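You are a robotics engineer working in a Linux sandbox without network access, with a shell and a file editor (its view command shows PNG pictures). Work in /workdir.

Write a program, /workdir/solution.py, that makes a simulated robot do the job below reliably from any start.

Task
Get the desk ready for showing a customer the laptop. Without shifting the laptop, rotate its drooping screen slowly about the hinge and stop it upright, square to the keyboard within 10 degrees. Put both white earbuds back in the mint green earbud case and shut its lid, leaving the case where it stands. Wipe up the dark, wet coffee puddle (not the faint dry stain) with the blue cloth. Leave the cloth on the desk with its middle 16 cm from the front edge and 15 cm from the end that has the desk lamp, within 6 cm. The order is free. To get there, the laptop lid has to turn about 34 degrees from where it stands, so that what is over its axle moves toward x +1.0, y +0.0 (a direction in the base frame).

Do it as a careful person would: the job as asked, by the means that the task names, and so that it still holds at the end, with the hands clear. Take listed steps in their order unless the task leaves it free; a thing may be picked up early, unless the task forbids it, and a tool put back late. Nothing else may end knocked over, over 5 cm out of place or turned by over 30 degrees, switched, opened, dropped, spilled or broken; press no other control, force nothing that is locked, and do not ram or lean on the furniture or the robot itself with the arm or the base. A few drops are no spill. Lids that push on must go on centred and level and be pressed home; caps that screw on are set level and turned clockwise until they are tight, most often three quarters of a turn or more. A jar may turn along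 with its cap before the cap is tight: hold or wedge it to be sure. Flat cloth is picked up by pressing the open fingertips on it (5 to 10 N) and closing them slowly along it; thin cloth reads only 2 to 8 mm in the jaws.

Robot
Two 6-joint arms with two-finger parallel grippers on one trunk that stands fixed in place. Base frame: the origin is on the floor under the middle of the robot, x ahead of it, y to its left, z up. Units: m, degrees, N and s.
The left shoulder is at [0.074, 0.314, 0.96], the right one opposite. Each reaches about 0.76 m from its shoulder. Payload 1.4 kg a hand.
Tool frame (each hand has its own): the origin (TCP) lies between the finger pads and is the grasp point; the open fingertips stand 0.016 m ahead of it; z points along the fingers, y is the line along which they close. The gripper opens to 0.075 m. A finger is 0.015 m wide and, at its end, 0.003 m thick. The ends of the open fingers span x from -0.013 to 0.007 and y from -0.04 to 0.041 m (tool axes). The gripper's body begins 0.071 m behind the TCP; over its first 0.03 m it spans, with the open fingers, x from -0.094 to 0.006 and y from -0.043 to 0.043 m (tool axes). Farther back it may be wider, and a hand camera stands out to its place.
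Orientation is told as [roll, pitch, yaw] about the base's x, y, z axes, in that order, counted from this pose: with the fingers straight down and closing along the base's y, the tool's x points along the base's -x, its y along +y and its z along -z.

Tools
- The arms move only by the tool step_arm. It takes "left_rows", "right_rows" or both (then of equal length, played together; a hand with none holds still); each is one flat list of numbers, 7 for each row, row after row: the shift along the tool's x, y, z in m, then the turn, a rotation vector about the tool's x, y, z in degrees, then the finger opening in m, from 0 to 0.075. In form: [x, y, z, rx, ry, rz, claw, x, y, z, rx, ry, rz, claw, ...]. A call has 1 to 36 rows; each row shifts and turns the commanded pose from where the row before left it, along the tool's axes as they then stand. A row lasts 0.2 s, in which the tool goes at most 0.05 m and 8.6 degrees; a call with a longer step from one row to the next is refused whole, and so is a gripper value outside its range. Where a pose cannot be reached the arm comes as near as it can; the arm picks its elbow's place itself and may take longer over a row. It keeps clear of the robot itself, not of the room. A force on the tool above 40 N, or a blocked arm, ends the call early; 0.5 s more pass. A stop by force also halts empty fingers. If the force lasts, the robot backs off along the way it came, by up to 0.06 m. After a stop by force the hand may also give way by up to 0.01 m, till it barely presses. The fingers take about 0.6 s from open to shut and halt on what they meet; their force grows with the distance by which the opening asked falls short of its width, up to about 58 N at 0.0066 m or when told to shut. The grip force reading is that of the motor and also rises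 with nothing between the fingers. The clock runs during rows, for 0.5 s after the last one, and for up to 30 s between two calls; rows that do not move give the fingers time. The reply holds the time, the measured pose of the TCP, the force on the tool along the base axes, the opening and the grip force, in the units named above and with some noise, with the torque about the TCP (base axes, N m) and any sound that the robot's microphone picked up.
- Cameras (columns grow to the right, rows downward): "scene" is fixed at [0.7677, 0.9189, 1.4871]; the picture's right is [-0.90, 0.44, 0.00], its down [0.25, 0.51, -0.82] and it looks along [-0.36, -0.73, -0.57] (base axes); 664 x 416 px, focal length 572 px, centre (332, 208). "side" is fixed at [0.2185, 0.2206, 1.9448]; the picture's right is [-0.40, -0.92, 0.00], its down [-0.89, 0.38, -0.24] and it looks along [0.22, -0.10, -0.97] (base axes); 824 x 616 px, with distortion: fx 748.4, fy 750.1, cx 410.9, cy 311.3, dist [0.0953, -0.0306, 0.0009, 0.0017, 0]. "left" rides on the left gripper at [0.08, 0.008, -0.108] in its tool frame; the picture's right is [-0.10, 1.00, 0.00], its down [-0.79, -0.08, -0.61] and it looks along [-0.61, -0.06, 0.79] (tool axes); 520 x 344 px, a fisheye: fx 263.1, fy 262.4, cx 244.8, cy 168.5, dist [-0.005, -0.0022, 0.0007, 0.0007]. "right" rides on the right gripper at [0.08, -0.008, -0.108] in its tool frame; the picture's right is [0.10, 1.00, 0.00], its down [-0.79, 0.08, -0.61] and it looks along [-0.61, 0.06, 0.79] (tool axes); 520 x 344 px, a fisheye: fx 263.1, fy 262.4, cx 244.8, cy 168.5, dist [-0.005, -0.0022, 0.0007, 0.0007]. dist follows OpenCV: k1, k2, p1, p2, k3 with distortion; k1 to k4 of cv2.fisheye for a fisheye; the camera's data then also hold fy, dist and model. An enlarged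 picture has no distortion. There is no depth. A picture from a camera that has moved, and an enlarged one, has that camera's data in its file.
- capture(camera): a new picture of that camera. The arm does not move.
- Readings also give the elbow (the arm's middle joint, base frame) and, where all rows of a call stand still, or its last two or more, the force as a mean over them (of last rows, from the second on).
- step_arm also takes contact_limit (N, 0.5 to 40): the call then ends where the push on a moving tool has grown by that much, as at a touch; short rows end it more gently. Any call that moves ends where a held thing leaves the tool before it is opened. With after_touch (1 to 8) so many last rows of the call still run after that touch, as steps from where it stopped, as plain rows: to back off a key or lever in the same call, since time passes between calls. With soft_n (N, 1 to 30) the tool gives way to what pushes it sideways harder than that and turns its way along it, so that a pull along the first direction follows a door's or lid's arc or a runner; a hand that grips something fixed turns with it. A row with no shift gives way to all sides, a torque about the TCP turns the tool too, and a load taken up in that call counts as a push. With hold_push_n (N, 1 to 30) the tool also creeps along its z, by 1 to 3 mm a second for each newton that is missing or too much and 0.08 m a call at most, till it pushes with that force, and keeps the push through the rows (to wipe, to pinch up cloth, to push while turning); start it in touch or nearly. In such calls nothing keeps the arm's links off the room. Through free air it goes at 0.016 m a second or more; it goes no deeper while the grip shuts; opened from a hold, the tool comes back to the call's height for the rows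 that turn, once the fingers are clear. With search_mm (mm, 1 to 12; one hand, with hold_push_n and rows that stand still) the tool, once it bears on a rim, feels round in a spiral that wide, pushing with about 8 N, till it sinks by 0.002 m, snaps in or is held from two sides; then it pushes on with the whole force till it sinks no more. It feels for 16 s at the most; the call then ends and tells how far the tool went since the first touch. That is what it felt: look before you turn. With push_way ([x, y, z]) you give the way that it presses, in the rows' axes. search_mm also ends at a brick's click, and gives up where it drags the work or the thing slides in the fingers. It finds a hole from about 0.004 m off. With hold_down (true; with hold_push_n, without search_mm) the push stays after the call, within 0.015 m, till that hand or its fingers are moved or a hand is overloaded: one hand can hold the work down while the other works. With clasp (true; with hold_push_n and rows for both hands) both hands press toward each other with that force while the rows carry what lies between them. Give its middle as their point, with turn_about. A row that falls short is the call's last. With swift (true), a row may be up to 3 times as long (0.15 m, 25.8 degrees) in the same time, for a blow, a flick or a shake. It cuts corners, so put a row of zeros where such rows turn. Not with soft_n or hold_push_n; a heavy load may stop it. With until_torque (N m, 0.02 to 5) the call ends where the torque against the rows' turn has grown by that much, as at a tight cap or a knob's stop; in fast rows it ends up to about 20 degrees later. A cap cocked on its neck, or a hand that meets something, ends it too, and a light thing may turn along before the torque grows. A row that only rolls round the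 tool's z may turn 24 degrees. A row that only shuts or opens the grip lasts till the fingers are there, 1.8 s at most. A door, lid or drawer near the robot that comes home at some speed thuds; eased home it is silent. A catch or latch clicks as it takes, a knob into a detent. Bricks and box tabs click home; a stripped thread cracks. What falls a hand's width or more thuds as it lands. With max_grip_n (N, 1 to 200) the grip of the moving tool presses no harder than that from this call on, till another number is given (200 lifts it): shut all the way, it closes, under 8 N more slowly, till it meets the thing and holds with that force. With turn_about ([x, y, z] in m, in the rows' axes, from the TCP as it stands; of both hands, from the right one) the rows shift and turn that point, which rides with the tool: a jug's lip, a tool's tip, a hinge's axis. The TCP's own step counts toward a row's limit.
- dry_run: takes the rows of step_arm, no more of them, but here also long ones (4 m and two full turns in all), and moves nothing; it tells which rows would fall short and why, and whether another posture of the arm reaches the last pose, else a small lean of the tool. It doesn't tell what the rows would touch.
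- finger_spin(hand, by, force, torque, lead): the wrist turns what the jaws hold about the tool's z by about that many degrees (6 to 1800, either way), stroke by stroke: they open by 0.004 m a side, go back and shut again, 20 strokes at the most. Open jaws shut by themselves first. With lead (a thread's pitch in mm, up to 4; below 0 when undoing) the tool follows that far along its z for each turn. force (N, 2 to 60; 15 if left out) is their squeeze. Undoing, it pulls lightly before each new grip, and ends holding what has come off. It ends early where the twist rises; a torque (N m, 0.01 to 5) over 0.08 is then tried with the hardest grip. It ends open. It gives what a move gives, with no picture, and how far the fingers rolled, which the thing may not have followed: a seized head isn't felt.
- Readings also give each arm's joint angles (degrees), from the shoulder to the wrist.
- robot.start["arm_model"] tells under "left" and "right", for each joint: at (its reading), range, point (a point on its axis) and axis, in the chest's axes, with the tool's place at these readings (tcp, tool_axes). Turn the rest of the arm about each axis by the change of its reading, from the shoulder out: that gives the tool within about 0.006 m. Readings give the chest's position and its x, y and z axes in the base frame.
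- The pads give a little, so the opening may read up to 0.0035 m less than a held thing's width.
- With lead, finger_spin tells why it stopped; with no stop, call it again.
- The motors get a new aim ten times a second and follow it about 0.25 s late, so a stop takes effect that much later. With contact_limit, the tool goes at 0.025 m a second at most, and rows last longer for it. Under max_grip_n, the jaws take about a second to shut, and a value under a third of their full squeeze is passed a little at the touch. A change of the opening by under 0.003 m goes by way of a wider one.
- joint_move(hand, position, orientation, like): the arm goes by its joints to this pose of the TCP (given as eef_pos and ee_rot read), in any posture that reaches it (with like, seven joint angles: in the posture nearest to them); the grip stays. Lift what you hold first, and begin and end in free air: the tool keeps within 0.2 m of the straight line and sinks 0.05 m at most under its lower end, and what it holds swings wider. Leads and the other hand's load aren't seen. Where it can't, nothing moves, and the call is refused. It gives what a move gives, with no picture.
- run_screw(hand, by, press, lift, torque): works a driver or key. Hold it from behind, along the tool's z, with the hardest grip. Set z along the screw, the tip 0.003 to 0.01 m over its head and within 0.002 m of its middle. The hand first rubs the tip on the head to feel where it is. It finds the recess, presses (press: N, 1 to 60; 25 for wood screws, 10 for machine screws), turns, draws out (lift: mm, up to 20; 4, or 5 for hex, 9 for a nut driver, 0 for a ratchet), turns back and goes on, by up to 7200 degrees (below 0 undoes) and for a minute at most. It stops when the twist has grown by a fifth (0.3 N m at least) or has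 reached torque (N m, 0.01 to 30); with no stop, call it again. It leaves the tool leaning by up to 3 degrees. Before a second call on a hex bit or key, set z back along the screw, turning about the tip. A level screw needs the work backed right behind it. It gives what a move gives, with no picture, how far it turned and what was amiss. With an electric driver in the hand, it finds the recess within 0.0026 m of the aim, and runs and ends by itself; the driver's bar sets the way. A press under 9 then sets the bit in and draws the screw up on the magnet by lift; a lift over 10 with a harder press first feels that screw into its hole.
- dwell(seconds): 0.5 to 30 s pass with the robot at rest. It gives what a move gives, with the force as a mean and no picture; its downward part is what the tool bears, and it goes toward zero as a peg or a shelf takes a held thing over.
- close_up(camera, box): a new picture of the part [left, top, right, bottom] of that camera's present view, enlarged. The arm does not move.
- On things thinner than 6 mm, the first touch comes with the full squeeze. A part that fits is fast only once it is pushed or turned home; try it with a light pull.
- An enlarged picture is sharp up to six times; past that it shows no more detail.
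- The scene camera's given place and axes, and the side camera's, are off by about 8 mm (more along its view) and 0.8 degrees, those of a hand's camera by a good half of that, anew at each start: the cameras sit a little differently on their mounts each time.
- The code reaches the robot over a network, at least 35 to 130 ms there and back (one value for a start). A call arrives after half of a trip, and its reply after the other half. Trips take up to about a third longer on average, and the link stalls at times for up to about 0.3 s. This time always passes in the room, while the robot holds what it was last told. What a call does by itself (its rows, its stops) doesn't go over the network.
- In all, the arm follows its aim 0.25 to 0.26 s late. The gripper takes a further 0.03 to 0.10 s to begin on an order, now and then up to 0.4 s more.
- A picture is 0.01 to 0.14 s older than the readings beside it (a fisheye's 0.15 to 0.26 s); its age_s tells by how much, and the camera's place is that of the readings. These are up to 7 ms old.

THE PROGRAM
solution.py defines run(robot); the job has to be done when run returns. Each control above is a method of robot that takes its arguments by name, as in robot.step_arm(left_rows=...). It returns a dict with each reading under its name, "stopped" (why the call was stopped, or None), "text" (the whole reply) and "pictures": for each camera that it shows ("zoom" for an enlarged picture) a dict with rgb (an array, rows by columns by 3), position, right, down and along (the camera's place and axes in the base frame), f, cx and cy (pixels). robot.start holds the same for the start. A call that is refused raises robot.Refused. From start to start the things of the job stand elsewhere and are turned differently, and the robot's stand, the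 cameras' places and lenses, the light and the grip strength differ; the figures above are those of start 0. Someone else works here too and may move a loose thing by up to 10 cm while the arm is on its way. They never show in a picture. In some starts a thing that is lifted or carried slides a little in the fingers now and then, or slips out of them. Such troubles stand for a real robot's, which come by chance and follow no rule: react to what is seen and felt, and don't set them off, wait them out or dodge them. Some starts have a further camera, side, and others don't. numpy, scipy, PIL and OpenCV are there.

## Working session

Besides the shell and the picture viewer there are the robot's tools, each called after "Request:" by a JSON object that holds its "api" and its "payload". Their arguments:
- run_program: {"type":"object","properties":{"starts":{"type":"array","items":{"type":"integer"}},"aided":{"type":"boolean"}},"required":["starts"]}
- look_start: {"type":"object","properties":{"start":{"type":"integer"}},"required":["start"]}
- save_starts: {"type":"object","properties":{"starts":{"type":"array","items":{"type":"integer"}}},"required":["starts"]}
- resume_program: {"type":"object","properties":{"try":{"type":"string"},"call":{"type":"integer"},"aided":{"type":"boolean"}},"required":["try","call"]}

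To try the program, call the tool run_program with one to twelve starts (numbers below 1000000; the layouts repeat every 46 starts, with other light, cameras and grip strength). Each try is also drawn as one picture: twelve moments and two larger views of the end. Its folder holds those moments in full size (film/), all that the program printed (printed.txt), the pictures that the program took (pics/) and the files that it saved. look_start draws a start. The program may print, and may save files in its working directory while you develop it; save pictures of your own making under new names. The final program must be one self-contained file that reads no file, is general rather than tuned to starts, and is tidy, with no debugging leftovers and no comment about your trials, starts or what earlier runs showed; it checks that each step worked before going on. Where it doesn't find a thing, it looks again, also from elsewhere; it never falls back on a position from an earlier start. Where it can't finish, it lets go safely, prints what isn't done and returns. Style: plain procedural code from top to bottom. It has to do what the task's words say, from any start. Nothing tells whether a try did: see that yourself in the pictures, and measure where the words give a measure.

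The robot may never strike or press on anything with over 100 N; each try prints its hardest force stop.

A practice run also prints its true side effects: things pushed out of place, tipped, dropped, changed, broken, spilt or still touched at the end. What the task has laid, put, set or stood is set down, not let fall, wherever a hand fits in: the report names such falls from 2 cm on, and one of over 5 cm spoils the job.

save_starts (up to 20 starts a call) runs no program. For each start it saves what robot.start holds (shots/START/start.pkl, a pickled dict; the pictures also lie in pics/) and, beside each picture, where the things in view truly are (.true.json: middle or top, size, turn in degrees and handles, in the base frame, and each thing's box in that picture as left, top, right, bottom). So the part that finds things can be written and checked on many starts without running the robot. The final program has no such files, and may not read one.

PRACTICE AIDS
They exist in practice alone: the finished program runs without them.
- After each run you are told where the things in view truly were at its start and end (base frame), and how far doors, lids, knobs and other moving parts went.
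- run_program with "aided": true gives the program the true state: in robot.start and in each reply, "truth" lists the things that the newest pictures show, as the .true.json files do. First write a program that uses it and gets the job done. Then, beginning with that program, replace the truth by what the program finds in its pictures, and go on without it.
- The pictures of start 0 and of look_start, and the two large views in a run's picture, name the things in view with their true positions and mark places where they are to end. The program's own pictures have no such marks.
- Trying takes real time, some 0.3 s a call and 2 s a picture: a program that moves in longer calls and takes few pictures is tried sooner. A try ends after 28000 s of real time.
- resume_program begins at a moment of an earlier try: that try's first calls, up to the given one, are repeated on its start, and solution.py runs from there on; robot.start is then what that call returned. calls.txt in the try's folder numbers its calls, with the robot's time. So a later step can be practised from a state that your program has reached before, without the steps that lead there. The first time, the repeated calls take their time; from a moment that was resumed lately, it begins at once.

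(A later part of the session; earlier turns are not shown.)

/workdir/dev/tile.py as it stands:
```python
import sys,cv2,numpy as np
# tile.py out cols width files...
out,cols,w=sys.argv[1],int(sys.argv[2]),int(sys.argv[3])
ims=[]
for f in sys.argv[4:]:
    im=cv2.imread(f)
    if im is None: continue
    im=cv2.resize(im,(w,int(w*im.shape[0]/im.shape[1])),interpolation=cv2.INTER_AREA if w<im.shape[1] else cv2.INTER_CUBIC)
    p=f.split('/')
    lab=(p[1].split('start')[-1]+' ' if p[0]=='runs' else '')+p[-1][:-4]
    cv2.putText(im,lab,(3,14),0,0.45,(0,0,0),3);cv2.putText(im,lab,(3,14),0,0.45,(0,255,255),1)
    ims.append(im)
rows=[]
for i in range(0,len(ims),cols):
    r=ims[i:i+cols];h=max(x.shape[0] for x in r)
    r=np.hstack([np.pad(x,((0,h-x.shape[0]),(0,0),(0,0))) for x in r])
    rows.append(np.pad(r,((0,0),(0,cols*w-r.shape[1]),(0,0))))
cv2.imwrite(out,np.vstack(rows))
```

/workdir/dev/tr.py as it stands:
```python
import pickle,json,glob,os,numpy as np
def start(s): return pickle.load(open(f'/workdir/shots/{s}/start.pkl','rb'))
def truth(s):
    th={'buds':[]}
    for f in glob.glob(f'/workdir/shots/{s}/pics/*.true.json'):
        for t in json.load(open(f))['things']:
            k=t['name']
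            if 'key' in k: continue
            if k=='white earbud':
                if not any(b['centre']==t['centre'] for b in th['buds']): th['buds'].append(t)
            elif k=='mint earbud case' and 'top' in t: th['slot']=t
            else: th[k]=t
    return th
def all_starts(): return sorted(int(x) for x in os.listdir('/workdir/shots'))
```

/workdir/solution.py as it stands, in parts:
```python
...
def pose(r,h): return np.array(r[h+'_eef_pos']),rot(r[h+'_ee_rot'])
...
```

View /workdir/view/a.png

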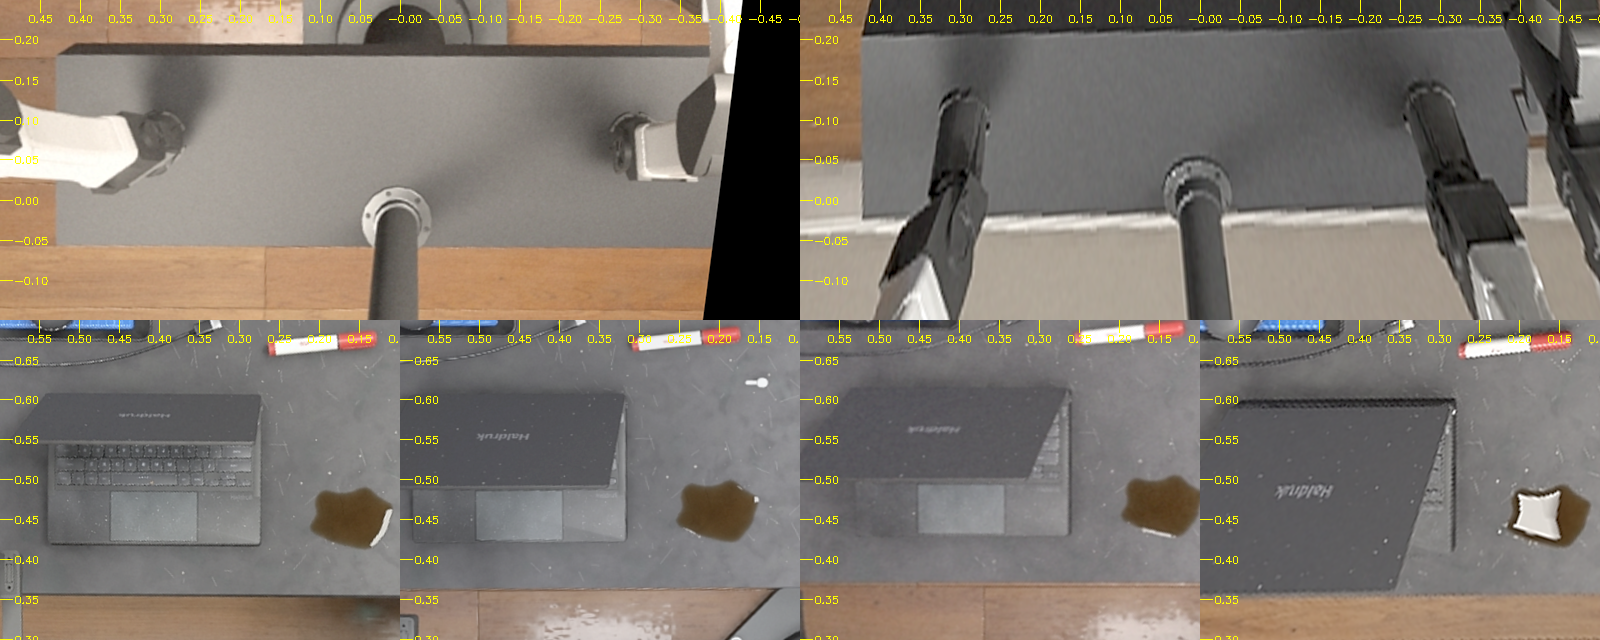

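```bash
cd /workdir; mkdir -p src
cat > src/10_head.py <<'E'
"""Get the desk ready: laptop screen upright, earbuds in their shut case, puddle wiped, cloth put by."""
import itertools

import cv2
import numpy as np
from scipy import ndimage
from scipy.optimize import least_squares
from scipy.spatial.transform import Rotation

HANDS = ("left", "right")
UP = np.array([0.0, 0.0, 1.0])
DESK_Z = 0.75

# What the program knows while it runs: the newest reply, each hand's command, and the things found.
now = {}
aim = {}
jaws = {}
world = {}


class Trouble(Exception):
    """A step could not be finished."""


# ---------------------------------------------------------------- geometry

def turn(axis, degrees):
    """Rotation matrices about one axis (0, 1, 2 for x, y, z) for any array of angles."""
    a = np.radians(np.asarray(degrees, float))
    i, j = (axis + 1) % 3, (axis + 2) % 3
    R = np.zeros(a.shape + (3, 3))
    R[..., axis, axis] = 1
    R[..., i, i] = R[..., j, j] = np.cos(a)
    R[..., j, i] = np.sin(a)
    R[..., i, j] = -np.sin(a)
    return R


def heading(degrees):
    return turn(2, degrees)[..., 0]


def bearing(v):
    return np.degrees(np.arctan2(v[..., 1], v[..., 0]))


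def wrap(degrees, period=360):
    return (degrees + period / 2) % period - period / 2


def apply(R, v):
    return np.einsum("...ij,...j->...i", R, v)


def at_height(p, z):
    return np.array([p[0], p[1], z])


def apart(a, b):
    return float(np.hypot(a[0] - b[0], a[1] - b[1]))


def grid(*ranges):
    """Every combination of the given values, as one flat array for each range."""
    return [g.ravel().astype(float) for g in np.meshgrid(*ranges, indexing="ij")]


def attitude(azimuth, tilt, lean=0.0):
    """Tool axes: fingers down, tilted toward the azimuth (the camera stays behind), leant to its left."""
    return turn(2, azimuth) @ turn(1, -np.asarray(tilt)) @ turn(0, lean) @ np.diag([-1.0, 1.0, -1.0])

E
cat > src/20_arm.py <<'E'

# ---------------------------------------------------------------- the arms' kinematics and room to move

SHOULDER = {"left": np.array([0.06, 0.3, 0.96]), "right": np.array([0.06, -0.3, 0.96])}
SHOULDER_OUT, UPPER_ARM, FOREARM, FOREARM_KINK, WRIST = 0.02, 0.264, 0.2522, 13.76, 0.074
WRIST_TO_TCP = np.array([0.044, 0.0, 0.1663])
JOINT_LOW = np.array([-140, -80, 0, -86, -72, -115])
JOINT_HIGH = np.array([140, 112, 158, 86, 72, 115])
BASE_PLATE = (np.array([0.06, 0.0, 0.865]), np.eye(3), np.array([0.12, 0.42, 0.03]))
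TIP_FRONT = np.array([0.0055, 0.0, 0.016])
TIP_BACK = np.array([-0.0045, 0.0, 0.016])


def solve_joints(hand, p, R):
    """Joint angles for poses, and the degrees left to the nearest limit (below 0: out of reach)."""
    w = p - apply(R, WRIST_TO_TCP) - SHOULDER[hand]
    swing = bearing(w)
    x, z = (apply(turn(2, -swing), np.broadcast_to(R[..., i], w.shape)) for i in (0, 2))
    pitch = np.arctan2(-z[..., 2], z[..., 0])
    level = -turn(1, np.degrees(pitch))[..., 2]
    roll = np.arctan2((x * np.cross(z, level)).sum(-1), (x * level).sum(-1))
    out = np.hypot(w[..., 0], w[..., 1]) - SHOULDER_OUT - WRIST * np.cos(pitch)
    rise = w[..., 2] + WRIST * np.sin(pitch)
    cosine = (out ** 2 + rise ** 2 - UPPER_ARM ** 2 - FOREARM ** 2) / (2 * UPPER_ARM * FOREARM)
    bend = np.arccos(np.clip(cosine, -1, 1))
    lift = np.arctan2(out, rise) - np.arctan2(FOREARM * np.sin(bend), UPPER_ARM + FOREARM * np.cos(bend))
    nod = pitch - lift - bend + np.radians(90 - FOREARM_KINK)
    q = np.stack([np.radians(swing), lift, bend, nod, np.arcsin(np.clip(z[..., 1], -1, 1)), roll], -1)
    q = np.degrees(q)
    slack = np.minimum(q - JOINT_LOW, JOINT_HIGH - q).min(-1)
    return q, np.minimum(slack, (0.95 - cosine) * 100)


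def arm_shape(hand, q):
    """The TCP, the tool's axes and points along the forearm and wrist for joint angles."""
    plane = turn(2, q[..., 0])
    upper = plane @ turn(1, q[..., 1])
    fore = upper @ turn(1, q[..., 2])
    link = fore @ turn(1, q[..., 3] + FOREARM_KINK - 90)
    elbow = SHOULDER[hand] + SHOULDER_OUT * plane[..., 0] + UPPER_ARM * upper[..., 2]
    wrist = elbow + FOREARM * fore[..., 2]
    centre = wrist + WRIST * link[..., 0]
    R = link @ turn(2, q[..., 4]) @ turn(0, q[..., 5]) @ turn(1, 90)
    links = [elbow + (wrist - elbow) * s for s in (0, 0.33, 0.67, 1)] + [centre, centre + 0.045 * link[..., 2]]
    return centre + apply(R, WRIST_TO_TCP), R, np.stack(links, -2)


def hand_balls(opening):
    """Balls (x, y, z, radius in tool axes) that fill the fingers, and those of the body and camera."""
    blade = [(0.003, 0.013), (-0.004, 0.012), (0.002, 0.001), (-0.013, 0.002), (0.001, -0.012), (-0.023, -0.009),
             (0.0, -0.027), (-0.02, -0.027), (-0.037, -0.023), (-0.058, -0.038)]
    fingers = [(x, side * (opening / 2 + r), z, r) for x, z in blade for side in (-1, 1)
               for r in [0.002 + 0.12 * (0.013 - z)]]
    body = [(x, side * y, z, r) for x in (-0.008, -0.032, -0.056, -0.081) for side in (-1, 1)
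            for y, z, r in ((opening / 2 + 0.014, -0.056, 0.016), (0.028, -0.074, 0.017))]
    body += [(-0.044, 0, -0.105, 0.034), (-0.044, 0, -0.14, 0.034), (-0.085, 0, -0.1, 0.018),
             (0.092, 0, -0.118, 0.021)] + [(x, 0, -0.12, 0.012) for x in (0.005, 0.025, 0.045, 0.065)]
    return np.array(fingers), np.array(body)


def gap_to_boxes(points, radii, boxes):
    """The smallest gap between balls (second last axis) and boxes given as (middle, axes, half sizes)."""
    gap = np.full(points.shape[:-2], 1.0)
    for middle, axes, half in boxes:
        d = np.abs((points - middle) @ axes) - half
        outside = np.linalg.norm(np.maximum(d, 0), axis=-1) + np.minimum(d.max(-1), 0)
        gap = np.minimum(gap, (outside - radii).min(-1))
    return gap


def placed(balls, p, R):
    return p[..., None, :] + balls[:, :3] @ np.swapaxes(R, -1, -2)


def clearance(hand, p, R, opening, touch=()):
    """The gap between the arm and everything known; the fingers alone may meet the things named in touch."""
    things = obstacles()
    links = arm_shape(hand, solve_joints(hand, p, R)[0])[2]
    p = np.broadcast_to(p, links.shape[:-2] + (3,))
    fingers, body = hand_balls(opening)
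    other = HANDS[hand == "left"]
    other_links = arm_shape(other, solve_joints(other, *aim[other])[0])[2]
    robot_parts = [BASE_PLATE, (SHOULDER[hand] - 0.01 * UP, np.eye(3), np.full(3, 0.045))]
    robot_parts += [(c, np.eye(3), np.full(3, 0.05)) for c in other_links[1:5]]
    robot_parts.append((aim[other][0] - 0.06 * aim[other][1][:, 2], aim[other][1], np.array([0.11, 0.07, 0.08])))
    everything = robot_parts + [box for boxes in things.values() for box in boxes]
    untouchable = robot_parts + [box for name, boxes in things.items() if name not in touch for box in boxes]
    return np.minimum.reduce([gap_to_boxes(placed(fingers, p, R), fingers[:, 3], untouchable),
                              gap_to_boxes(placed(body, p, R), body[:, 3] + 0.004, everything),
                              gap_to_boxes(links, 0.045, everything)])


# ---------------------------------------------------------------- the shapes of the things

LAPTOP_WIDTH, LAPTOP_DEPTH, LAPTOP_TOP, HINGE_Z, SCREEN_LENGTH = 0.264, 0.186, 0.765, 0.767, 0.186
TUB_HALF, TUB_RIM_Z, TUB_TO_HINGE, LID_LENGTH = 0.025, 0.763, 0.026, 0.051
BUD_Z, BUD_STEM = DESK_Z + 0.0056, 0.022


def lid_axes(yaw, angle):
    """A lid's axes: x from its free edge to the hinge, y along the hinge, z out of its back."""
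    return turn(2, yaw) @ turn(1, angle)


def obstacles():
    """Boxes round the things found so far, by name."""
    things = {"desk": [(np.array([0.0, 0.0, DESK_Z - 0.5]), np.eye(3), np.array([3, 3, 0.5]))]}
    if "laptop" in world:
        hinge, yaw, angle = (world["laptop"][k] for k in ("at", "yaw", "angle"))
        axes, half = lid_axes(yaw, angle), LAPTOP_WIDTH / 2 + 0.008
        things["laptop"] = [(hinge - heading(yaw) * 0.09 - 0.008 * UP, turn(2, yaw), np.array([0.105, half, 0.009]))]
        things["screen"] = [(hinge - axes[:, 0] * 0.095, axes, np.array([0.1, half, 0.012]))]
    if "case" in world:
        middle, yaw, angle = (world["case"][k] for k in ("at", "yaw", "angle"))
        axes, hinge = lid_axes(yaw, angle), middle + heading(yaw) * TUB_TO_HINGE
        things["tub"] = [(middle - 0.007 * UP, turn(2, yaw), np.array([TUB_HALF, TUB_HALF, 0.007]))]
        things["ring"] = [(middle - heading(yaw) * 0.04 - 0.009 * UP, turn(2, yaw), np.array([0.016, 0.012, 0.004]))]
        things["lid"] = [(hinge + axes @ [-0.026, 0, 0.006], axes, np.array([0.026, TUB_HALF, 0.006]))]
    for i, bud in enumerate(world.get("buds", [])):
        things[i] = [(bud["at"] + heading(bud["yaw"]) * 0.008, turn(2, bud["yaw"]), np.array([0.014, 0.006, 0.006]))]
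    return things

E
cat > dev/feas.py <<'E'
exec(open('/workdir/src/10_head.py').read()+open('/workdir/src/20_arm.py').read())
from tr import *
np.set_printoptions(precision=3,suppress=True,linewidth=200)
def rot(rpy): return Rotation.from_euler('xyz',rpy,degrees=True).as_matrix()@np.diag([-1.,1,-1])
def true_world(th):
    l=th['laptop lid'];c=th['mint earbud case lid']
    yaw=np.degrees(np.arctan2(-c['axis'][0],c['axis'][1]))
    return dict(laptop=dict(at=np.array(l['pivot']),yaw=np.degrees(np.arctan2(-l['axis'][0],l['axis'][1])),angle=l['now']),
      case=dict(at=np.array(c['pivot'])-0.026*heading(yaw),yaw=yaw,angle=c['now']),
      buds=[dict(at=at_height(b['centre'],BUD_Z)-0.008*heading(b['yaw']-90),yaw=b['yaw']-90) for b in th['buds']])
if __name__=='__main__':
  d=start(0)
  for h in HANDS:
    p,R=np.array(d[h+'_eef_pos']),rot(d[h+'_ee_rot']);q,s=solve_joints(h,p,R);print(q,s,d[h+'_joint angles'],arm_shape(h,q)[0]-p,np.abs(arm_shape(h,q)[1]-R).max())
  for s in range(46):
    world.clear();world.update(true_world(truth(s)));world['laptop']['angle']=90
    aim['left']=(np.array([0.2,0.6,0.95]),attitude(70,0));aim['right']=(np.array([0.2,-0.6,0.95]),attitude(-70,0))
    out=f'{s:2d}'
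    for i,b in enumerate(world['buds']):
        out+=f' | bud{i}'
        for h in HANDS:
            flip,off,tilt,lean=grid([0,180],[-20,-10,0,10,20],np.arange(-25,41,5),np.arange(-15,16,5))
            R=attitude(b['yaw']+flip+off,tilt,lean)
            p=at_height(b['at'],DESK_Z+0.001)-apply(R,TIP_FRONT)
            ok=(solve_joints(h,p,R)[1]>1)&(clearance(h,p,R,0.032,('desk',i))>0.004)
            cost=np.where(ok,(off/15)**2+((tilt-12)/18)**2+(lean/7)**2,99);k=cost.argmin()
            out+=f' {h[0]}:'+(f'{cost[k]:4.1f}({off[k]:3.0f},{tilt[k]:3.0f},{lean[k]:3.0f})' if ok.any() else '  -'+' '*14)
    out+=' | case'
    for h in HANDS:
        az,tilt,lean=grid(np.arange(-180,180,10),np.arange(-25,41,5),np.arange(-15,16,5))
        R=attitude(az,tilt,lean);p=at_height(world['case']['at'],0.762)-apply(R,TIP_FRONT)
        ok=(solve_joints(h,p,R)[1]>1)&(clearance(h,p,R,0.018,('tub',))>0.008)
        cost=np.where(ok,((tilt-12)/18)**2+(lean/7)**2,99);k=cost.argmin()
        out+=f' {h[0]}:'+(f'{cost[k]:4.1f}' if ok.any() else '  - ')
    print(out)
E
cd dev; python3 feas.py
```

```text
[45.436 26.279 78.916 59.912  0.276 45.334] 26.088071976324862 [-45.4, 26.3, 0.0, 92.7, 59.9, 90.3, -45.3] [0. 0. 0.] 1.1102230246251565e-16
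[-0.103 26.737 79.555 59.649  0.401 -0.203] 26.35054475192174 [-0.1, 26.7, 0.0, 93.3, 59.7, 89.6, -0.2] [0. 0. 0.] 3.9118014383277e-16
 0 | bud0 l: 0.0(  0, 10,  0) r: 0.0(  0, 10,  0) | bud1 l: 4.9( 10, 40, 10) r: 8.8(-20, 40,-15) | case l: 0.0 r: 0.0
 1 | bud0 l: 0.0(  0, 10,  0) r: 0.0(  0, 10,  0) | bud1 l: 0.2(  0, 20,  0) r: 2.9( 10, 40,  0) | case l: 0.0 r: 0.0
 2 | bud0 l: 0.7(  0,  5,  5) r: 0.0(  0, 15,  0) | bud1 l: 0.0(  0, 10,  0) r: 8.8(-20, 40,-15) | case l: 0.0 r: 0.0
 3 | bud0 l: 0.0(  0, 15,  0) r: 0.5(  0, 25,  0) | bud1 l: 0.2(  0, 20,  0) r: 8.8( 20, 40, 15) | case l: 1.6 r: 0.0
 4 | bud0 l: 0.0(  0, 10,  0) r: 0.0(  0, 10,  0) | bud1 l: 0.0(  0, 10,  0) r: 6.2(-20, 40,-10) | case l: 0.0 r: 0.0
 5 | bud0 l: 2.0( 10, 30,  5) r: 0.0(  0, 10,  0) | bud1 l: 1.6(  0, 35,  0) r: 3.4( 10, 40,  5) | case l:  -  r: 0.0
 6 | bud0 l: 0.0(  0, 10,  0) r: 0.0(  0, 10,  0) | bud1 l: 2.1(-10, 35,  0) r:  -               | case l: 0.5 r: 0.0
 7 | bud0 l: 1.6(  0, 35,  0) r: 0.0(  0, 10,  0) | bud1 l:  -               r: 0.0(  0, 10,  0) | case l:  -  r: 0.0
 8 | bud0 l: 0.0(  0, 10,  0) r: 0.0(  0, 15,  0) | bud1 l: 0.0(  0, 15,  0) r: 2.4(  0, 40,  0) | case l: 0.2 r: 0.0
 9 | bud0 l: 0.0(  0, 10,  0) r: 0.0(  0, 10,  0) | bud1 l: 0.0(  0, 10,  0) r: 0.2(  0,  5,  0) | case l: 0.5 r: 0.0
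10 | bud0 l: 0.0(  0, 10,  0) r: 0.0(  0, 10,  0) | bud1 l: 1.0(  0, 25, -5) r: 1.0(  0, 30,  0) | case l: 0.0 r: 0.0
11 | bud0 l: 0.0(  0, 10,  0) r: 0.0(  0, 10,  0) | bud1 l: 0.0(  0, 10,  0) r: 0.5(  0, 25,  0) | case l: 0.5 r: 0.0
12 | bud0 l: 0.0(  0, 15,  0) r: 0.0(  0, 10,  0) | bud1 l: 0.5(  0, 25,  0) r: 3.4( 10, 40,  5) | case l: 1.0 r: 0.0
13 | bud0 l: 0.5(  0, 25,  0) r: 0.0(  0, 10,  0) | bud1 l: 0.0(  0, 10,  0) r: 2.9( 10, 40,  0) | case l: 0.0 r: 0.0
14 | bud0 l: 0.0(  0, 10,  0) r: 0.0(  0, 10,  0) | bud1 l: 0.0(  0, 10,  0) r: 2.1(  0, 35, -5) | case l: 0.5 r: 0.0
15 | bud0 l:  -               r: 4.7(  0,-25,  5) | bud1 l:  -               r: 0.0(  0, 10,  0) | case l:  -  r: 0.0
16 | bud0 l: 0.0(  0, 15,  0) r: 0.0(  0, 10,  0) | bud1 l: 0.0(  0, 10,  0) r: 0.0(  0, 15,  0) | case l: 0.0 r: 0.0
17 | bud0 l: 0.2(  0, 20,  0) r: 0.0(  0, 10,  0) | bud1 l: 0.0(  0, 15,  0) r: 3.4(-10, -5, 10) | case l: 0.2 r: 0.0
18 | bud0 l: 0.0(  0, 10,  0) r: 0.0(  0, 10,  0) | bud1 l: 2.6(  0, 25, 10) r:  -               | case l: 1.6 r: 0.0
19 | bud0 l: 0.0(  0, 15,  0) r: 0.0(  0, 10,  0) | bud1 l: 0.2(  0, 20,  0) r: 2.6( 10, 35,  5) | case l: 0.0 r: 0.0
20 | bud0 l: 0.0(  0, 10,  0) r: 0.0(  0, 10,  0) | bud1 l: 0.0(  0, 10,  0) r: 0.0(  0, 10,  0) | case l: 0.0 r: 0.0
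21 | bud0 l: 1.4(-10, 30,  0) r: 1.4(-10, 30,  0) | bud1 l: 0.0(  0, 10,  0) r:  -               | case l: 0.2 r: 1.0
22 | bud0 l: 0.2(  0, 20,  0) r: 0.0(  0, 10,  0) | bud1 l: 0.0(  0, 15,  0) r:  -               | case l: 0.0 r: 0.0
23 | bud0 l: 0.0(  0, 10,  0) r: 0.5(  0, 25,  0) | bud1 l: 0.5(  0, 10, -5) r: 3.4(-10, 40, -5) | case l: 0.5 r: 0.0
24 | bud0 l: 0.0(  0, 10,  0) r: 0.0(  0, 10,  0) | bud1 l: 0.0(  0, 10,  0) r: 0.2(  0, 20,  0) | case l: 0.2 r: 0.0
25 | bud0 l: 0.0(  0, 10,  0) r: 4.1(-10, 35,-10) | bud1 l: 0.0(  0, 10,  0) r: 4.7( 20, 40,  5) | case l: 0.0 r: 0.0
26 | bud0 l: 0.0(  0, 15,  0) r: 0.0(  0, 10,  0) | bud1 l: 0.2(  0, 20,  0) r: 8.8( 20, 40, 15) | case l: 0.2 r: 0.0
27 | bud0 l: 0.0(  0, 10,  0) r: 0.0(  0, 10,  0) | bud1 l: 0.5(  0, 15, -5) r:  -               | case l: 0.2 r: 0.5
28 | bud0 l: 0.9(-10,  0,  0) r: 0.2(  0,  5,  0) | bud1 l: 0.0(  0, 10,  0) r: 2.1(  0, 10,-10) | case l: 0.0 r: 0.0
29 | bud0 l: 2.0( 10, 30,  5) r: 0.0(  0, 10,  0) | bud1 l: 0.0(  0, 10,  0) r: 0.0(  0, 10,  0) | case l:  -  r: 0.0
30 | bud0 l: 0.0(  0, 10,  0) r: 0.0(  0, 10,  0) | bud1 l: 0.0(  0, 15,  0) r: 2.4(  0, 40,  0) | case l: 0.0 r: 0.0
31 | bud0 l: 0.0(  0, 10,  0) r: 0.0(  0, 10,  0) | bud1 l: 0.0(  0, 10,  0) r: 0.4(  0,  0,  0) | case l: 0.0 r: 0.0
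32 | bud0 l: 0.0(  0, 10,  0) r: 0.5(  0, 25,  0) | bud1 l: 0.0(  0, 10,  0) r: 6.2( 20, 40, 10) | case l: 0.0 r: 0.0
33 | bud0 l: 0.0(  0, 10,  0) r: 0.2(  0, 20,  0) | bud1 l: 0.0(  0, 10,  0) r: 1.6(  0, 35,  0) | case l: 0.5 r: 0.0
34 | bud0 l: 0.0(  0, 10,  0) r: 2.1(  0, 10,-10) | bud1 l: 1.0( 10, 25,  0) r:  -               | case l: 2.4 r: 0.0
35 | bud0 l: 0.0(  0, 10,  0) r: 0.0(  0, 10,  0) | bud1 l: 0.0(  0, 10,  0) r: 0.5(  0, 25,  0) | case l: 0.0 r: 0.0
36 | bud0 l: 0.0(  0, 10,  0) r: 0.0(  0, 15,  0) | bud1 l: 0.0(  0, 10,  0) r:  -               | case l: 0.0 r: 0.0
37 | bud0 l: 0.0(  0, 10,  0) r: 0.0(  0, 10,  0) | bud1 l: 0.0(  0, 10,  0) r: 1.5(  0, 30,  5) | case l: 0.0 r: 0.0
38 | bud0 l: 0.0(  0, 10,  0) r: 0.0(  0, 10,  0) | bud1 l: 0.5(  0, 25,  0) r: 2.1( 10, 35,  0) | case l: 0.0 r: 0.0
39 | bud0 l: 0.0(  0, 10,  0) r: 0.0(  0, 10,  0) | bud1 l: 0.0(  0, 10,  0) r: 0.5(  0, 10, -5) | case l: 0.0 r: 0.0
40 | bud0 l: 1.8( 20, 10,  0) r: 1.8( 20, 10,  0) | bud1 l: 0.0(  0, 10,  0) r: 8.0(-20, 35,-15) | case l: 0.0 r: 0.0
41 | bud0 l: 2.5( 10, 10,-10) r: 0.2(  0,  5,  0) | bud1 l: 0.5(  0, 15, -5) r: 7.0(  0, 40,-15) | case l: 0.2 r: 0.0
42 | bud0 l:  -               r:  -               | bud1 l:  -               r: 0.0(  0, 10,  0) | case l:  -  r: 0.0
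43 | bud0 l: 1.0(  0, 30,  0) r: 0.2(  0, 20,  0) | bud1 l: 2.0(-10, 30, -5) r: 1.0(  0, 30,  0) | case l: 0.2 r: 0.0
44 | bud0 l: 0.0(  0, 10,  0) r: 0.5(  0, 25,  0) | bud1 l: 0.0(  0, 10,  0) r: 2.1(  0, 35,  5) | case l: 0.0 r: 0.0
45 | bud0 l: 0.0(  0, 10,  0) r: 0.2(  0, 20,  0) | bud1 l: 2.2(  0, 20, 10) r: 2.9(-10, 40,  0) | case l: 1.0 r: 0.0
```

```bash
cd /workdir; cat > src/30_move.py <<'E'

# ---------------------------------------------------------------- moving

def measured(hand):
    R = Rotation.from_euler("xyz", now[hand + "_ee_rot"], degrees=True).as_matrix()
    return np.array(now[hand + "_eef_pos"]), R @ attitude(0, 0)


def follow(robot, hand, points, axes, opening=None, **options):
    """Play one row for each pose. Returns why the robot stopped early, or None."""
    if opening is not None:
        jaws[hand] = opening
    for first in range(0, len(points), 36):
        rows = []
        for p, R in zip(points[first:first + 36], axes[first:first + 36]):
            p0, R0 = aim[hand]
            rows += [*(R0.T @ (p - p0)), *Rotation.from_matrix(R0.T @ R).as_rotvec(degrees=True), jaws[hand]]
            aim[hand] = (p, R)
        now.update(robot.step_arm(**{hand + "_rows": [float(v) for v in rows]}, **options))
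        if now["stopped"]:
            aim[hand] = measured(hand)
            return now["stopped"]
    return None


def slide(robot, hand, p, R=None, step=0.012, opening=None, rest=0, **options):
    """Move the command along a straight line, then stand still for some rows."""
    p0, R0 = aim[hand]
    twist = np.zeros(3) if R is None else Rotation.from_matrix(R @ R0.T).as_rotvec()
    count = int(np.ceil(max(np.linalg.norm(p - p0) / step, np.degrees(np.linalg.norm(twist)) / 5, 1)))
    share = np.minimum(np.arange(1, count + rest + 1) / count, 1)[:, None]
    return follow(robot, hand, p0 + share * (p - p0), Rotation.from_rotvec(share * twist).as_matrix() @ R0,
                  opening, **options)


def shift(robot, hand, by, **options):
    return slide(robot, hand, aim[hand][0] + by, **options)


def set_jaws(robot, hand, opening, rows=4, **options):
    """Open or shut the fingers evenly over some rows, and return the opening that they reach."""
    for value in np.linspace(now[hand + "_gripper_width"], opening, 1 + (rows > 4) * 4 + 1)[1:]:
        shift(robot, hand, np.zeros(3), opening=float(np.clip(value, 0, 0.075)), rest=2, **options)
    return now[hand + "_gripper_width"]


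def settle_at(robot, hand, p, within=0.0012, axes=(1, 1, 1)):
    """Work against sag and friction until the reading shows the TCP at p."""
    for _ in range(6):
        miss = (p - measured(hand)[0]) * axes
        if np.linalg.norm(miss) < within:
            return
        shift(robot, hand, 0.9 * miss, step=0.004, rest=1)


def nearest_joints(hand, p, R):
    return np.clip(solve_joints(hand, p, R)[0], JOINT_LOW + [1, 1, 19, 1, 1, 1], JOINT_HIGH - 1)


def trace(hand, waypoints, count=30):
    """Poses along straight lines in joint space."""
    q = np.vstack([np.linspace(a, b, count) for a, b in zip(waypoints, waypoints[1:])])
    p, R, _ = arm_shape(hand, q)
    twist = np.linalg.norm(Rotation.from_matrix(R[1:] @ R[:-1].transpose(0, 2, 1)).as_rotvec(), axis=1)
    way = np.maximum(np.linalg.norm(np.diff(p, axis=0), axis=1), 0.25 * twist)
    return q, p, R, np.concatenate([[0], np.cumsum(way + 1e-9)])


def plan_way(hand, p, R, opening, room, rise):
    """The lowest, most direct joint path to a pose that keeps clear of everything known."""
    p0, R0 = aim[hand]
    q0, q1 = solve_joints(hand, p0, R0)[0], nearest_joints(hand, p, R)
    heights = [h for h in (0, 0.02, 0.045, 0.08, 0.13, 0.2) if h >= rise]
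    detours = [np.zeros(3)] + [r * heading(a) for r in (0.06, 0.12, 0.2) for a in range(0, 360, 60)]
    options = sorted(itertools.product(heights, heights, detours),
                     key=lambda o: o[0] + o[1] + 0.5 * max(o[0], o[1]) + 0.6 * np.linalg.norm(o[2]))
    best, best_lack = None, np.inf
    for up0, up1, detour in options:
        a, b = nearest_joints(hand, p0 + up0 * UP, R0), nearest_joints(hand, p + up1 * UP, R)
        middle, middle_axes, _ = arm_shape(hand, (a + b) / 2)
        waypoints = [q0, a, nearest_joints(hand, middle + detour, middle_axes), b, q1]
        _, points, axes, way = trace(hand, waypoints, 14)
        gap = clearance(hand, points, axes, opening)
        needed = np.minimum(room, np.minimum(gap[0] + 0.15 * way, gap[-1] + 0.15 * (way[-1] - way)) - 0.002)
        lack = (needed - gap).max()
        if lack < best_lack:
            best, best_lack = waypoints, lack
        if lack <= 0:
            break
    if best_lack > 0.6 * room:
        raise Trouble("no clear way for the %s arm" % hand)
    return best


def travel(robot, hand, p, R, opening=None, step=0.032, room=0.03, rise=0.0):
    """Go to a pose through free air, easing in and out."""
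    widest = max(jaws[hand], opening or 0, now[hand + "_gripper_width"])
    q, _, _, way = trace(hand, plan_way(hand, p, R, widest, room, rise))
    count = int(np.ceil(way[-1] / step * 1.25)) + 1
    pace = np.minimum(np.minimum(np.arange(1, count + 1), np.arange(count, 0, -1)), 1 + count / 8)
    marks = np.cumsum(pace) / pace.sum() * way[-1]
    points, axes, _ = arm_shape(hand, np.stack([np.interp(marks, way, joint) for joint in q.T], -1))
    stopped = follow(robot, hand, points, axes, opening)
    if np.linalg.norm(measured(hand)[0] - aim[hand][0]) > 0.018:
        aim[hand] = measured(hand)
    return stopped

E
cat > dev/devlib.py <<'E'

# ---------------------------------------------------------------- DEV
import pickle, time
np.set_printoptions(precision=4,suppress=True,linewidth=200)
def truth_of(reply):
    th={'buds':[]}
    for t in reply.get('truth',[]):
        k=t['name']
        if k=='white earbud': th['buds'].append(t)
        elif k=='mint earbud case' and 'top' in t: th['slot']=t
        else: th[k]=t
    return th
def true_world(th):
    w={}
    if 'laptop lid' in th:
        l=th['laptop lid'];w['laptop']=dict(at=np.array(l['pivot']),yaw=np.degrees(np.arctan2(-l['axis'][0],l['axis'][1])),angle=l['now'])
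    if 'mint earbud case lid' in th:
        c=th['mint earbud case lid'];yaw=np.degrees(np.arctan2(-c['axis'][0],c['axis'][1]))
        w['case']=dict(at=np.array(c['pivot'])-0.026*heading(yaw),yaw=yaw,angle=c['now'])
    w['buds']=[dict(at=at_height(b['centre'],BUD_Z)-0.008*heading(b['yaw']-90),yaw=b['yaw']-90) for b in th['buds']]
    if 'desk front corner' in th:
        c=th['desk front corner'];yaw=c['yaw']+90
        w['desk']=dict(at=np.array(c['top'])+turn(2,yaw)@[-0.14,-0.27,0],yaw=yaw)
    return w
def begin(robot):
    now.update(robot.start)
    for h in HANDS: aim[h]=measured(h);jaws[h]=0.075 if now[h+'_gripper_width']>0.07 else now[h+'_gripper_width']
def say(tag,h):
    p,R=measured(h)
    print(f"{tag}: t={now['t']} p={p} e={(p-aim[h][0])*1000} F={now[h+'_contact_force']} w={now[h+'_gripper_width']} gf={now[h+'_grip_force']} stop={now['stopped']}",*[l for l in now['text'].split('\n') if 'sound' in l or 'heard' in l or 'microphone' in l])
def dproj(c,P):
    d=np.asarray(P)-c['position'];X=np.array([d@c['right'],d@c['down'],d@c['along']])
    if c.get('model')=='fisheye':
        r=np.hypot(X[0],X[1]);return c['f']*X[:2]/r*np.arctan2(r,X[2])+[c['cx'],c['cy']]
    return c['f']*X[:2]/X[2]+[c['cx'],c['cy']]
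FIX={}
def peek(robot,cam,P,half=0.15):
    if cam in HANDS or cam not in FIX: FIX[cam]=robot.start['pictures'].get(cam) if cam not in HANDS else None
    if FIX[cam] is None: FIX[cam]=robot.capture(camera=cam)['pictures'][cam]
    c=FIX[cam];u,v=dproj(c,P);H,W=c['rgb'].shape[:2]
    hh=min(half*c['f']/np.linalg.norm(P-c['position']),H/2-1);hw=min(hh*W/H,W/2-1) if cam not in HANDS else hh
    u=np.clip(u,hw,W-hw);v=np.clip(v,hh,H-hh)
    return robot.close_up(camera=cam,box=[int(u-hw),int(v-hh),int(u+hw),int(v+hh)])
E
cat > dev/build.sh <<'E'
#!/bin/bash
# build.sh [exp file]: library + dev helpers + experiment, or the final program
cd /workdir
if [ -n "$1" ]; then cat src/[1-8]*.py dev/devlib.py "$1" > solution.py; else cat src/*.py > solution.py; fi
python3 -m py_compile solution.py && wc -l solution.py
E
chmod +x dev/build.sh; cat > dev/e_cloth.py <<'E'
def run(robot):
    begin(robot);th=truth_of(robot.start);world.update(true_world(th))
    h='right';c=np.array(th['folded blue wiping cloth']['centre'])
    peek(robot,'side',c,0.12)
    az=bearing(c-SHOULDER[h]);R=attitude(az,38)
    g=at_height(c-heading(az)*0.02,0.756);p=g-R@TIP_FRONT
    print(solve_joints(h,p,R),clearance(h,p,R,0.075,('desk',)))
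    travel(robot,h,p+0.03*UP,R);say('above',h)
    slide(robot,h,p,step=0.006);say('down',h)
    shift(robot,h,np.zeros(3),rest=8,hold_push_n=7,push_way=list(map(float,R.T@-UP)));say('push',h)
    for w in np.linspace(0.075,0,5)[1:]:
        pass
    rows=[]
    for w in np.linspace(0.075,0,16)[1:]: rows+=[0,0,0,0,0,0,float(w)]
    rows+=[0]*21
    now.update(robot.step_arm(right_rows=rows,hold_push_n=7,push_way=list(map(float,R.T@-UP))));jaws[h]=0;say('shut',h)
    print(now['text'][-400:])
    peek(robot,'scene',g,0.15);robot.capture(camera=h)
    aim[h]=measured(h)
    shift(robot,h,0.06*UP-0.02*heading(az));say('up',h);peek(robot,'scene',g,0.15)
    shift(robot,h,0.14*UP-0.05*heading(az));say('up',h);r=peek(robot,'scene',g+0.1*UP,0.2)
    print(truth_of(r).get('folded blue wiping cloth'))
    robot.capture(camera=h)
E
dev/build.sh dev/e_cloth.py
```

```text
366 solution.py
```

Request:
{"api": "run_program", "payload": {"starts": [11], "aided": true}}

```text
start 11: the program ran to its end; ended at 24 s after 12 calls; force stops 0; side effects: cloth is still touched; cloth was laid on the spill, not wiped over it; picture: runs/008_start11/film.png
truly, at the start (base frame, m): laptop lid middle [0.455, 0.4, 0.844], turned to 55.9 degrees (shut 0.0, open 115.0); white earbud middle [0.327, -0.056, 0.755], turned -136.0 degrees; mint earbud case top [0.476, -0.095, 0.752], turned -24.0 degrees; white earbud middle [0.489, 0.081, 0.755], turned 149.0 degrees; mint earbud case lid middle [0.494, -0.054, 0.785], turned to 110.5 degrees (shut 0.0, open 125.0); folded blue wiping cloth middle [0.64, -0.035, 0.753], its own corners [[0.553, 0.029, 0.751], [0.553, 0.022, 0.753], [0.557, 0.024, 0.754], [0.561, 0.027, 0.756]], 27% lying open; desk front corner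 top [0.4, -0.1, 0.75], turned -90.0 degrees; laptop control key middle [0.402, 0.512, 0.765], slid to -0.0 (shut 0.0, open 0.001); laptop fn key middle [0.402, 0.495, 0.765], slid to -0.0 (shut 0.0, open 0.001); laptop sys key middle [0.402, 0.478, 0.765], slid to -0.0 (shut 0.0, open 0.001); laptop shift key middle [0.419, 0.504, 0.765], slid to -0.0 (shut 0.0, open 0.001); laptop z key middle [0.419, 0.478, 0.765], slid to -0.0 (shut 0.0, open 0.001); laptop caps key middle [0.437, 0.508, 0.765], slid to -0.0 (shut 0.0, open 0.001); laptop a key middle [0.437, 0.486, 0.765], slid to -0.0 (shut 0.0, open 0.001); laptop tab key middle [0.454, 0.511, 0.765], slid to -0.0 (shut 0.0, open 0.001); laptop s key middle [0.437, 0.47, 0.765], slid to -0.0 (shut 0.0, open 0.001)
truly, at the end (base frame, m): laptop lid middle [0.455, 0.4, 0.844], turned to 55.9 degrees (shut 0.0, open 115.0); white earbud middle [0.327, -0.056, 0.755], turned -136.0 degrees; mint earbud case top [0.473, -0.096, 0.752], turned -25.0 degrees; white earbud middle [0.489, 0.081, 0.755], turned 149.0 degrees; mint earbud case lid middle [0.492, -0.055, 0.785], turned to 110.9 degrees (shut 0.0, open 125.0); folded blue wiping cloth middle [0.585, -0.053, 0.862], its own corners [[0.508, -0.072, 0.829], [0.511, -0.069, 0.839], [0.516, -0.066, 0.84], [0.523, -0.059, 0.848]], 10% lying open; desk front corner top [0.4, -0.1, 0.75], turned -90.0 degrees; laptop control key middle [0.402, 0.512, 0.765], slid to -0.0 (shut 0.0, open 0.001); laptop fn key middle [0.402, 0.495, 0.765], slid to -0.0 (shut 0.0, open 0.001); mint earbud case middle [0.472, -0.099, 0.757], turned -25.0 degrees; laptop sys key middle [0.402, 0.478, 0.765], slid to -0.0 (shut 0.0, open 0.001); laptop shift key middle [0.419,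 0.504, 0.765], slid to -0.0 (shut 0.0, open 0.001); laptop z key middle [0.419, 0.478, 0.765], slid to -0.0 (shut 0.0, open 0.001); laptop caps key middle [0.437, 0.508, 0.765], slid to -0.0 (shut 0.0, open 0.001); laptop x key middle [0.419, 0.462, 0.765], slid to -0.0 (shut 0.0, open 0.001); earbud case ring middle [0.452, -0.134, 0.752], turned to -0.0 degrees (shut 0.0, open 100.0)
truly, parts that move: laptop lid turns from 0 (shut) to 115 (open) degrees: 55.9 at the start, 55.9 to 55.9 on the way, 55.9 at the end; mint earbud case lid turns from 0 (shut) to 125 (open) degrees: 110.5 at the start, 110.5 to 110.9 on the way, 110.9 at the end; laptop control key slides from 0 (shut) to 1 (open) mm: -0 at the start, -0 to -0 on the way, -0 at the end; laptop fn key slides from 0 (shut) to 1 (open) mm: -0 at the start, -0 to -0 on the way, -0 at the end; laptop sys key slides from 0 (shut) to 1 (open) mm: -0 at the start, -0 to -0 on the way, -0 at the end; laptop shift key slides from 0 (shut) to 1 (open) mm: -0 at the start, -0 to -0 on the way, -0 at the end; laptop z key slides from 0 (shut) to 1 (open) mm: -0 at the start, -0 to -0 on the way, -0 at the end; laptop caps key slides from 0 (shut) to 1 (open) mm: -0 at the start, -0 to -0 on the way, -0 at the end
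(array([24.5555, 65.4485, 43.346 , 19.4455,  0.    , -0.    ]), np.float64(22.277792179402045)) 0.020338723367631345
above: t=3.7 p=[ 0.6148 -0.0479  0.8052] e=[-1.9912 -2.296   3.2057] F=[-8.1, -2.6, 0.7] w=0.075 gf=0.0 stop=None
down: t=5.5 p=[ 0.6186 -0.0451  0.7805] e=[1.8088 0.504  8.5057] F=[-3.0, -2.1, 1.2] w=0.075 gf=0.0 stop=None
push: t=7.8 p=[ 0.6195 -0.0445  0.7525] e=[  2.7088   1.104  -19.4943] F=[-3.3, -1.0, 1.8] w=0.075 gf=0.0 stop=None
shut: t=19.0 p=[ 0.6474 -0.0331  0.7471] e=[ 30.6088  12.504  -24.8943] F=[-4.5, -2.2, 10.2] w=0.0067 gf=25.8 stop=None
mean force: [-6.17, -3.01, 8.48]
right_ft_torque: [-0.28, 0.54, -0.01]
right_gripper_width: 0.0067
right_grip_force: 25.8
right_joint angles: [24.5, 71.7, 0.0, 54.5, 8.0, 90.4, -0.1]
right_elbow: [0.3059, -0.1881, 1.0429]
right joints allow a turn about the tool's z of: [120.0, -120.0]
chest position: [-0.0002, -0.0002, 0.9602]
chest axes: [[1.0, 0.0, 0.0002], [0.0, 1.0, 0.0], [-0.0002, 0.0, 1.0]]
up: t=20.9 p=[ 0.6129 -0.0498  0.7521] e=[-16.3088  -8.3885 -55.    ] F=[4.7, 2.5, -2.8] w=0.0067 gf=24.9 stop=None
up: t=24.1 p=[ 0.5769 -0.0682  0.8858] e=[ -6.8309  -6.0098 -61.3   ] F=[-1.3, -1.1, -3.6] w=0.0065 gf=25.2 stop=None
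{'name': 'folded blue wiping cloth', 'centre': [0.585, -0.053, 0.862], 'corners': [[0.648, -0.072, 0.818], [0.643, -0.004, 0.844], [0.509, -0.072, 0.829], [0.525, -0.107, 0.876]], 'top_z': 0.927, 'own_corners': [[0.509, -0.072, 0.829], [0.512, -0.069, 0.839], [0.516, -0.066, 0.84], [0.523, -0.059, 0.848]], 'lies_open': 0.1}
```

```bash
cd /workdir; P=runs/008_start11/pics; ls $P | grep png | tr '\n' ' '; python3 dev/tile.py view/a.png 3 520 $(ls $P/*.png | grep -v /000_)
```

```text
000_left.png 000_right.png 000_scene.png 000_side.png 001_zoom.png 008_zoom.png 009_right.png 011_zoom.png 014_zoom.png 015_right.png 
```

View /workdir/view/a.png

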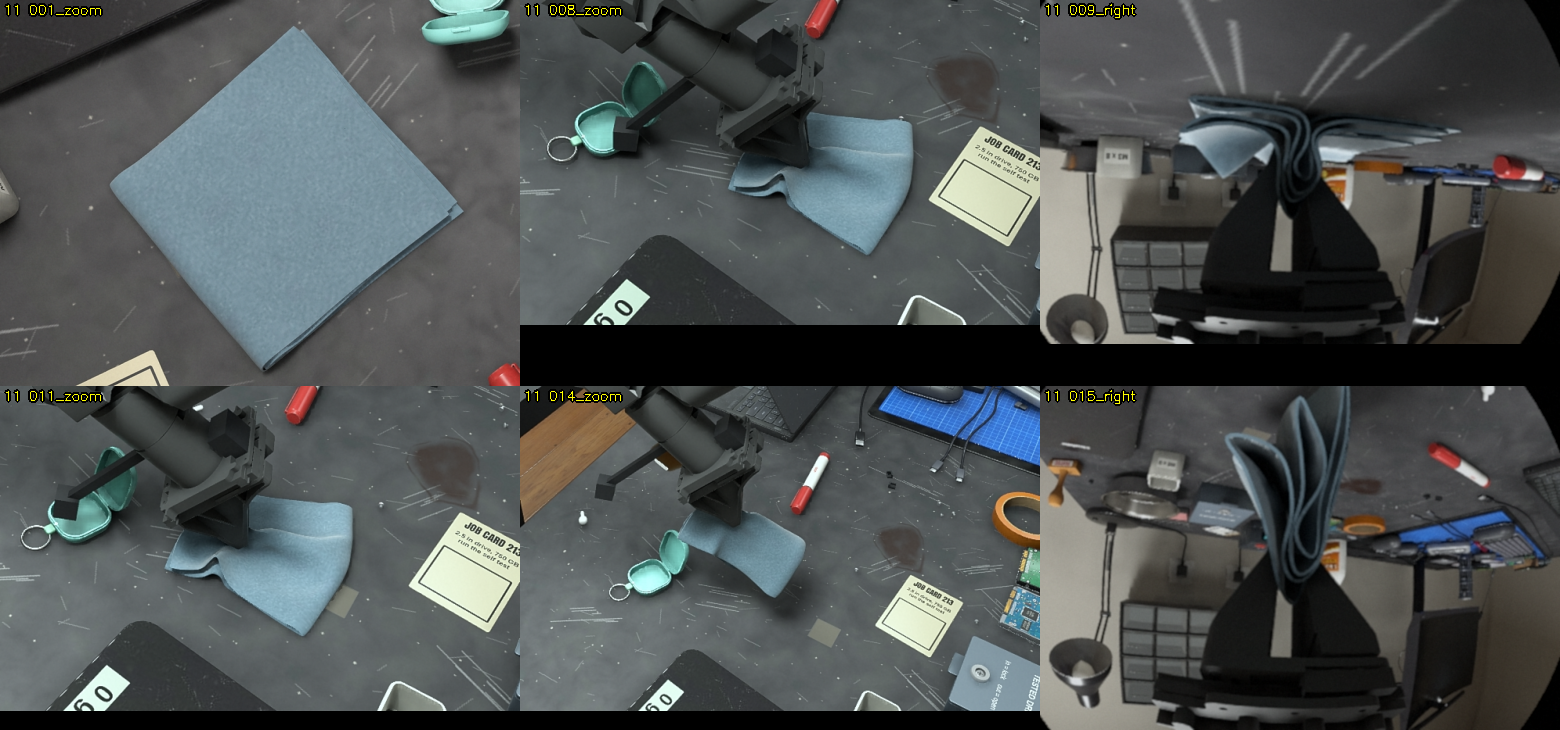

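```bash
cd /workdir
cat >> src/30_move.py <<'E'

def pressing(hand, p, R, force):
    """The command under which the soft joints hold the tool at a pose while it pushes with a force."""
    q = solve_joints(hand, p, R)[0]
    moved = arm_shape(hand, q[..., None, :] + 0.01 * np.eye(6))[0] - np.asarray(p)[..., None, :]
    give = np.degrees(moved / np.radians(0.01) @ force / JOINT_STIFFNESS)
    return arm_shape(hand, q + give)[:2]

E
sed -i 's/^BASE_PLATE = /JOINT_STIFFNESS = np.array([80, 80, 80, 10, 10, 10])\nBASE_PLATE = /' src/20_arm.py
cat > dev/e_cloth.py <<'E'
def run(robot):
    begin(robot);th=truth_of(robot.start);world.update(true_world(th))
    h='right';c=np.array(th['folded blue wiping cloth']['centre'])
    D=world['desk'];desk=lambda x,y,z=0: D['at']+turn(2,D['yaw'])@[x,y,z]
    az=bearing(c-SHOULDER[h]);R=attitude(az,38)
    g=at_height(c-heading(az)*0.015,0.754);p=g-R@TIP_FRONT
    travel(robot,h,p+0.03*UP,R)
    slide(robot,h,p,step=0.008);say('down',h)
    slide(robot,h,*pressing(h,p,R,-7*UP),step=0.008,rest=2);say('push',h);print(now['right_ee_rot'])
    for w in np.linspace(0.075,0,6)[1:]: shift(robot,h,np.zeros(3),opening=float(w),rest=1)
    say('shut',h);peek(robot,'scene',g,0.15)
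    slide(robot,h,p,R);say('rel',h)
    shift(robot,h,0.15*UP-0.03*heading(az));say('up',h)
    R=attitude(45,30);pud=desk(0.105,0.53)
    a=pud+heading(45)*0.02
    travel(robot,h,a+0.16*UP,R);r=peek(robot,'scene',pud+0.05*UP,0.15);print(truth_of(r).get('folded blue wiping cloth'))
    slide(robot,h,a+0.07*UP,R);peek(robot,'scene',pud+0.05*UP,0.15)
    p=a+0.006*UP-R@TIP_FRONT
    slide(robot,h,*pressing(h,p,R,-3*UP));say('low',h);peek(robot,'scene',pud+0.05*UP,0.15)
    slide(robot,h,*pressing(h,p-0.07*heading(45),R,-3*UP));say('wipe',h);peek(robot,'scene',pud+0.05*UP,0.15)
    slide(robot,h,*pressing(h,p,R,-3*UP));say('wipe',h);peek(robot,'scene',pud+0.05*UP,0.15)
    slide(robot,h,p+0.16*UP,R);r=peek(robot,'scene',pud+0.05*UP,0.15)
    R=attitude(10,15);a=desk(0.16,0.15)
    travel(robot,h,a+0.16*UP,R);peek(robot,'side',pud,0.1)
    slide(robot,h,a+0.025*UP,R);peek(robot,'scene',a+0.05*UP,0.15)
    set_jaws(robot,h,0.06)
    slide(robot,h,a+0.12*UP,R);r=peek(robot,'scene',a+0.05*UP,0.15);print(a,truth_of(r).get('folded blue wiping cloth'))
E
dev/build.sh dev/e_cloth.py
```

```text
379 solution.py
```

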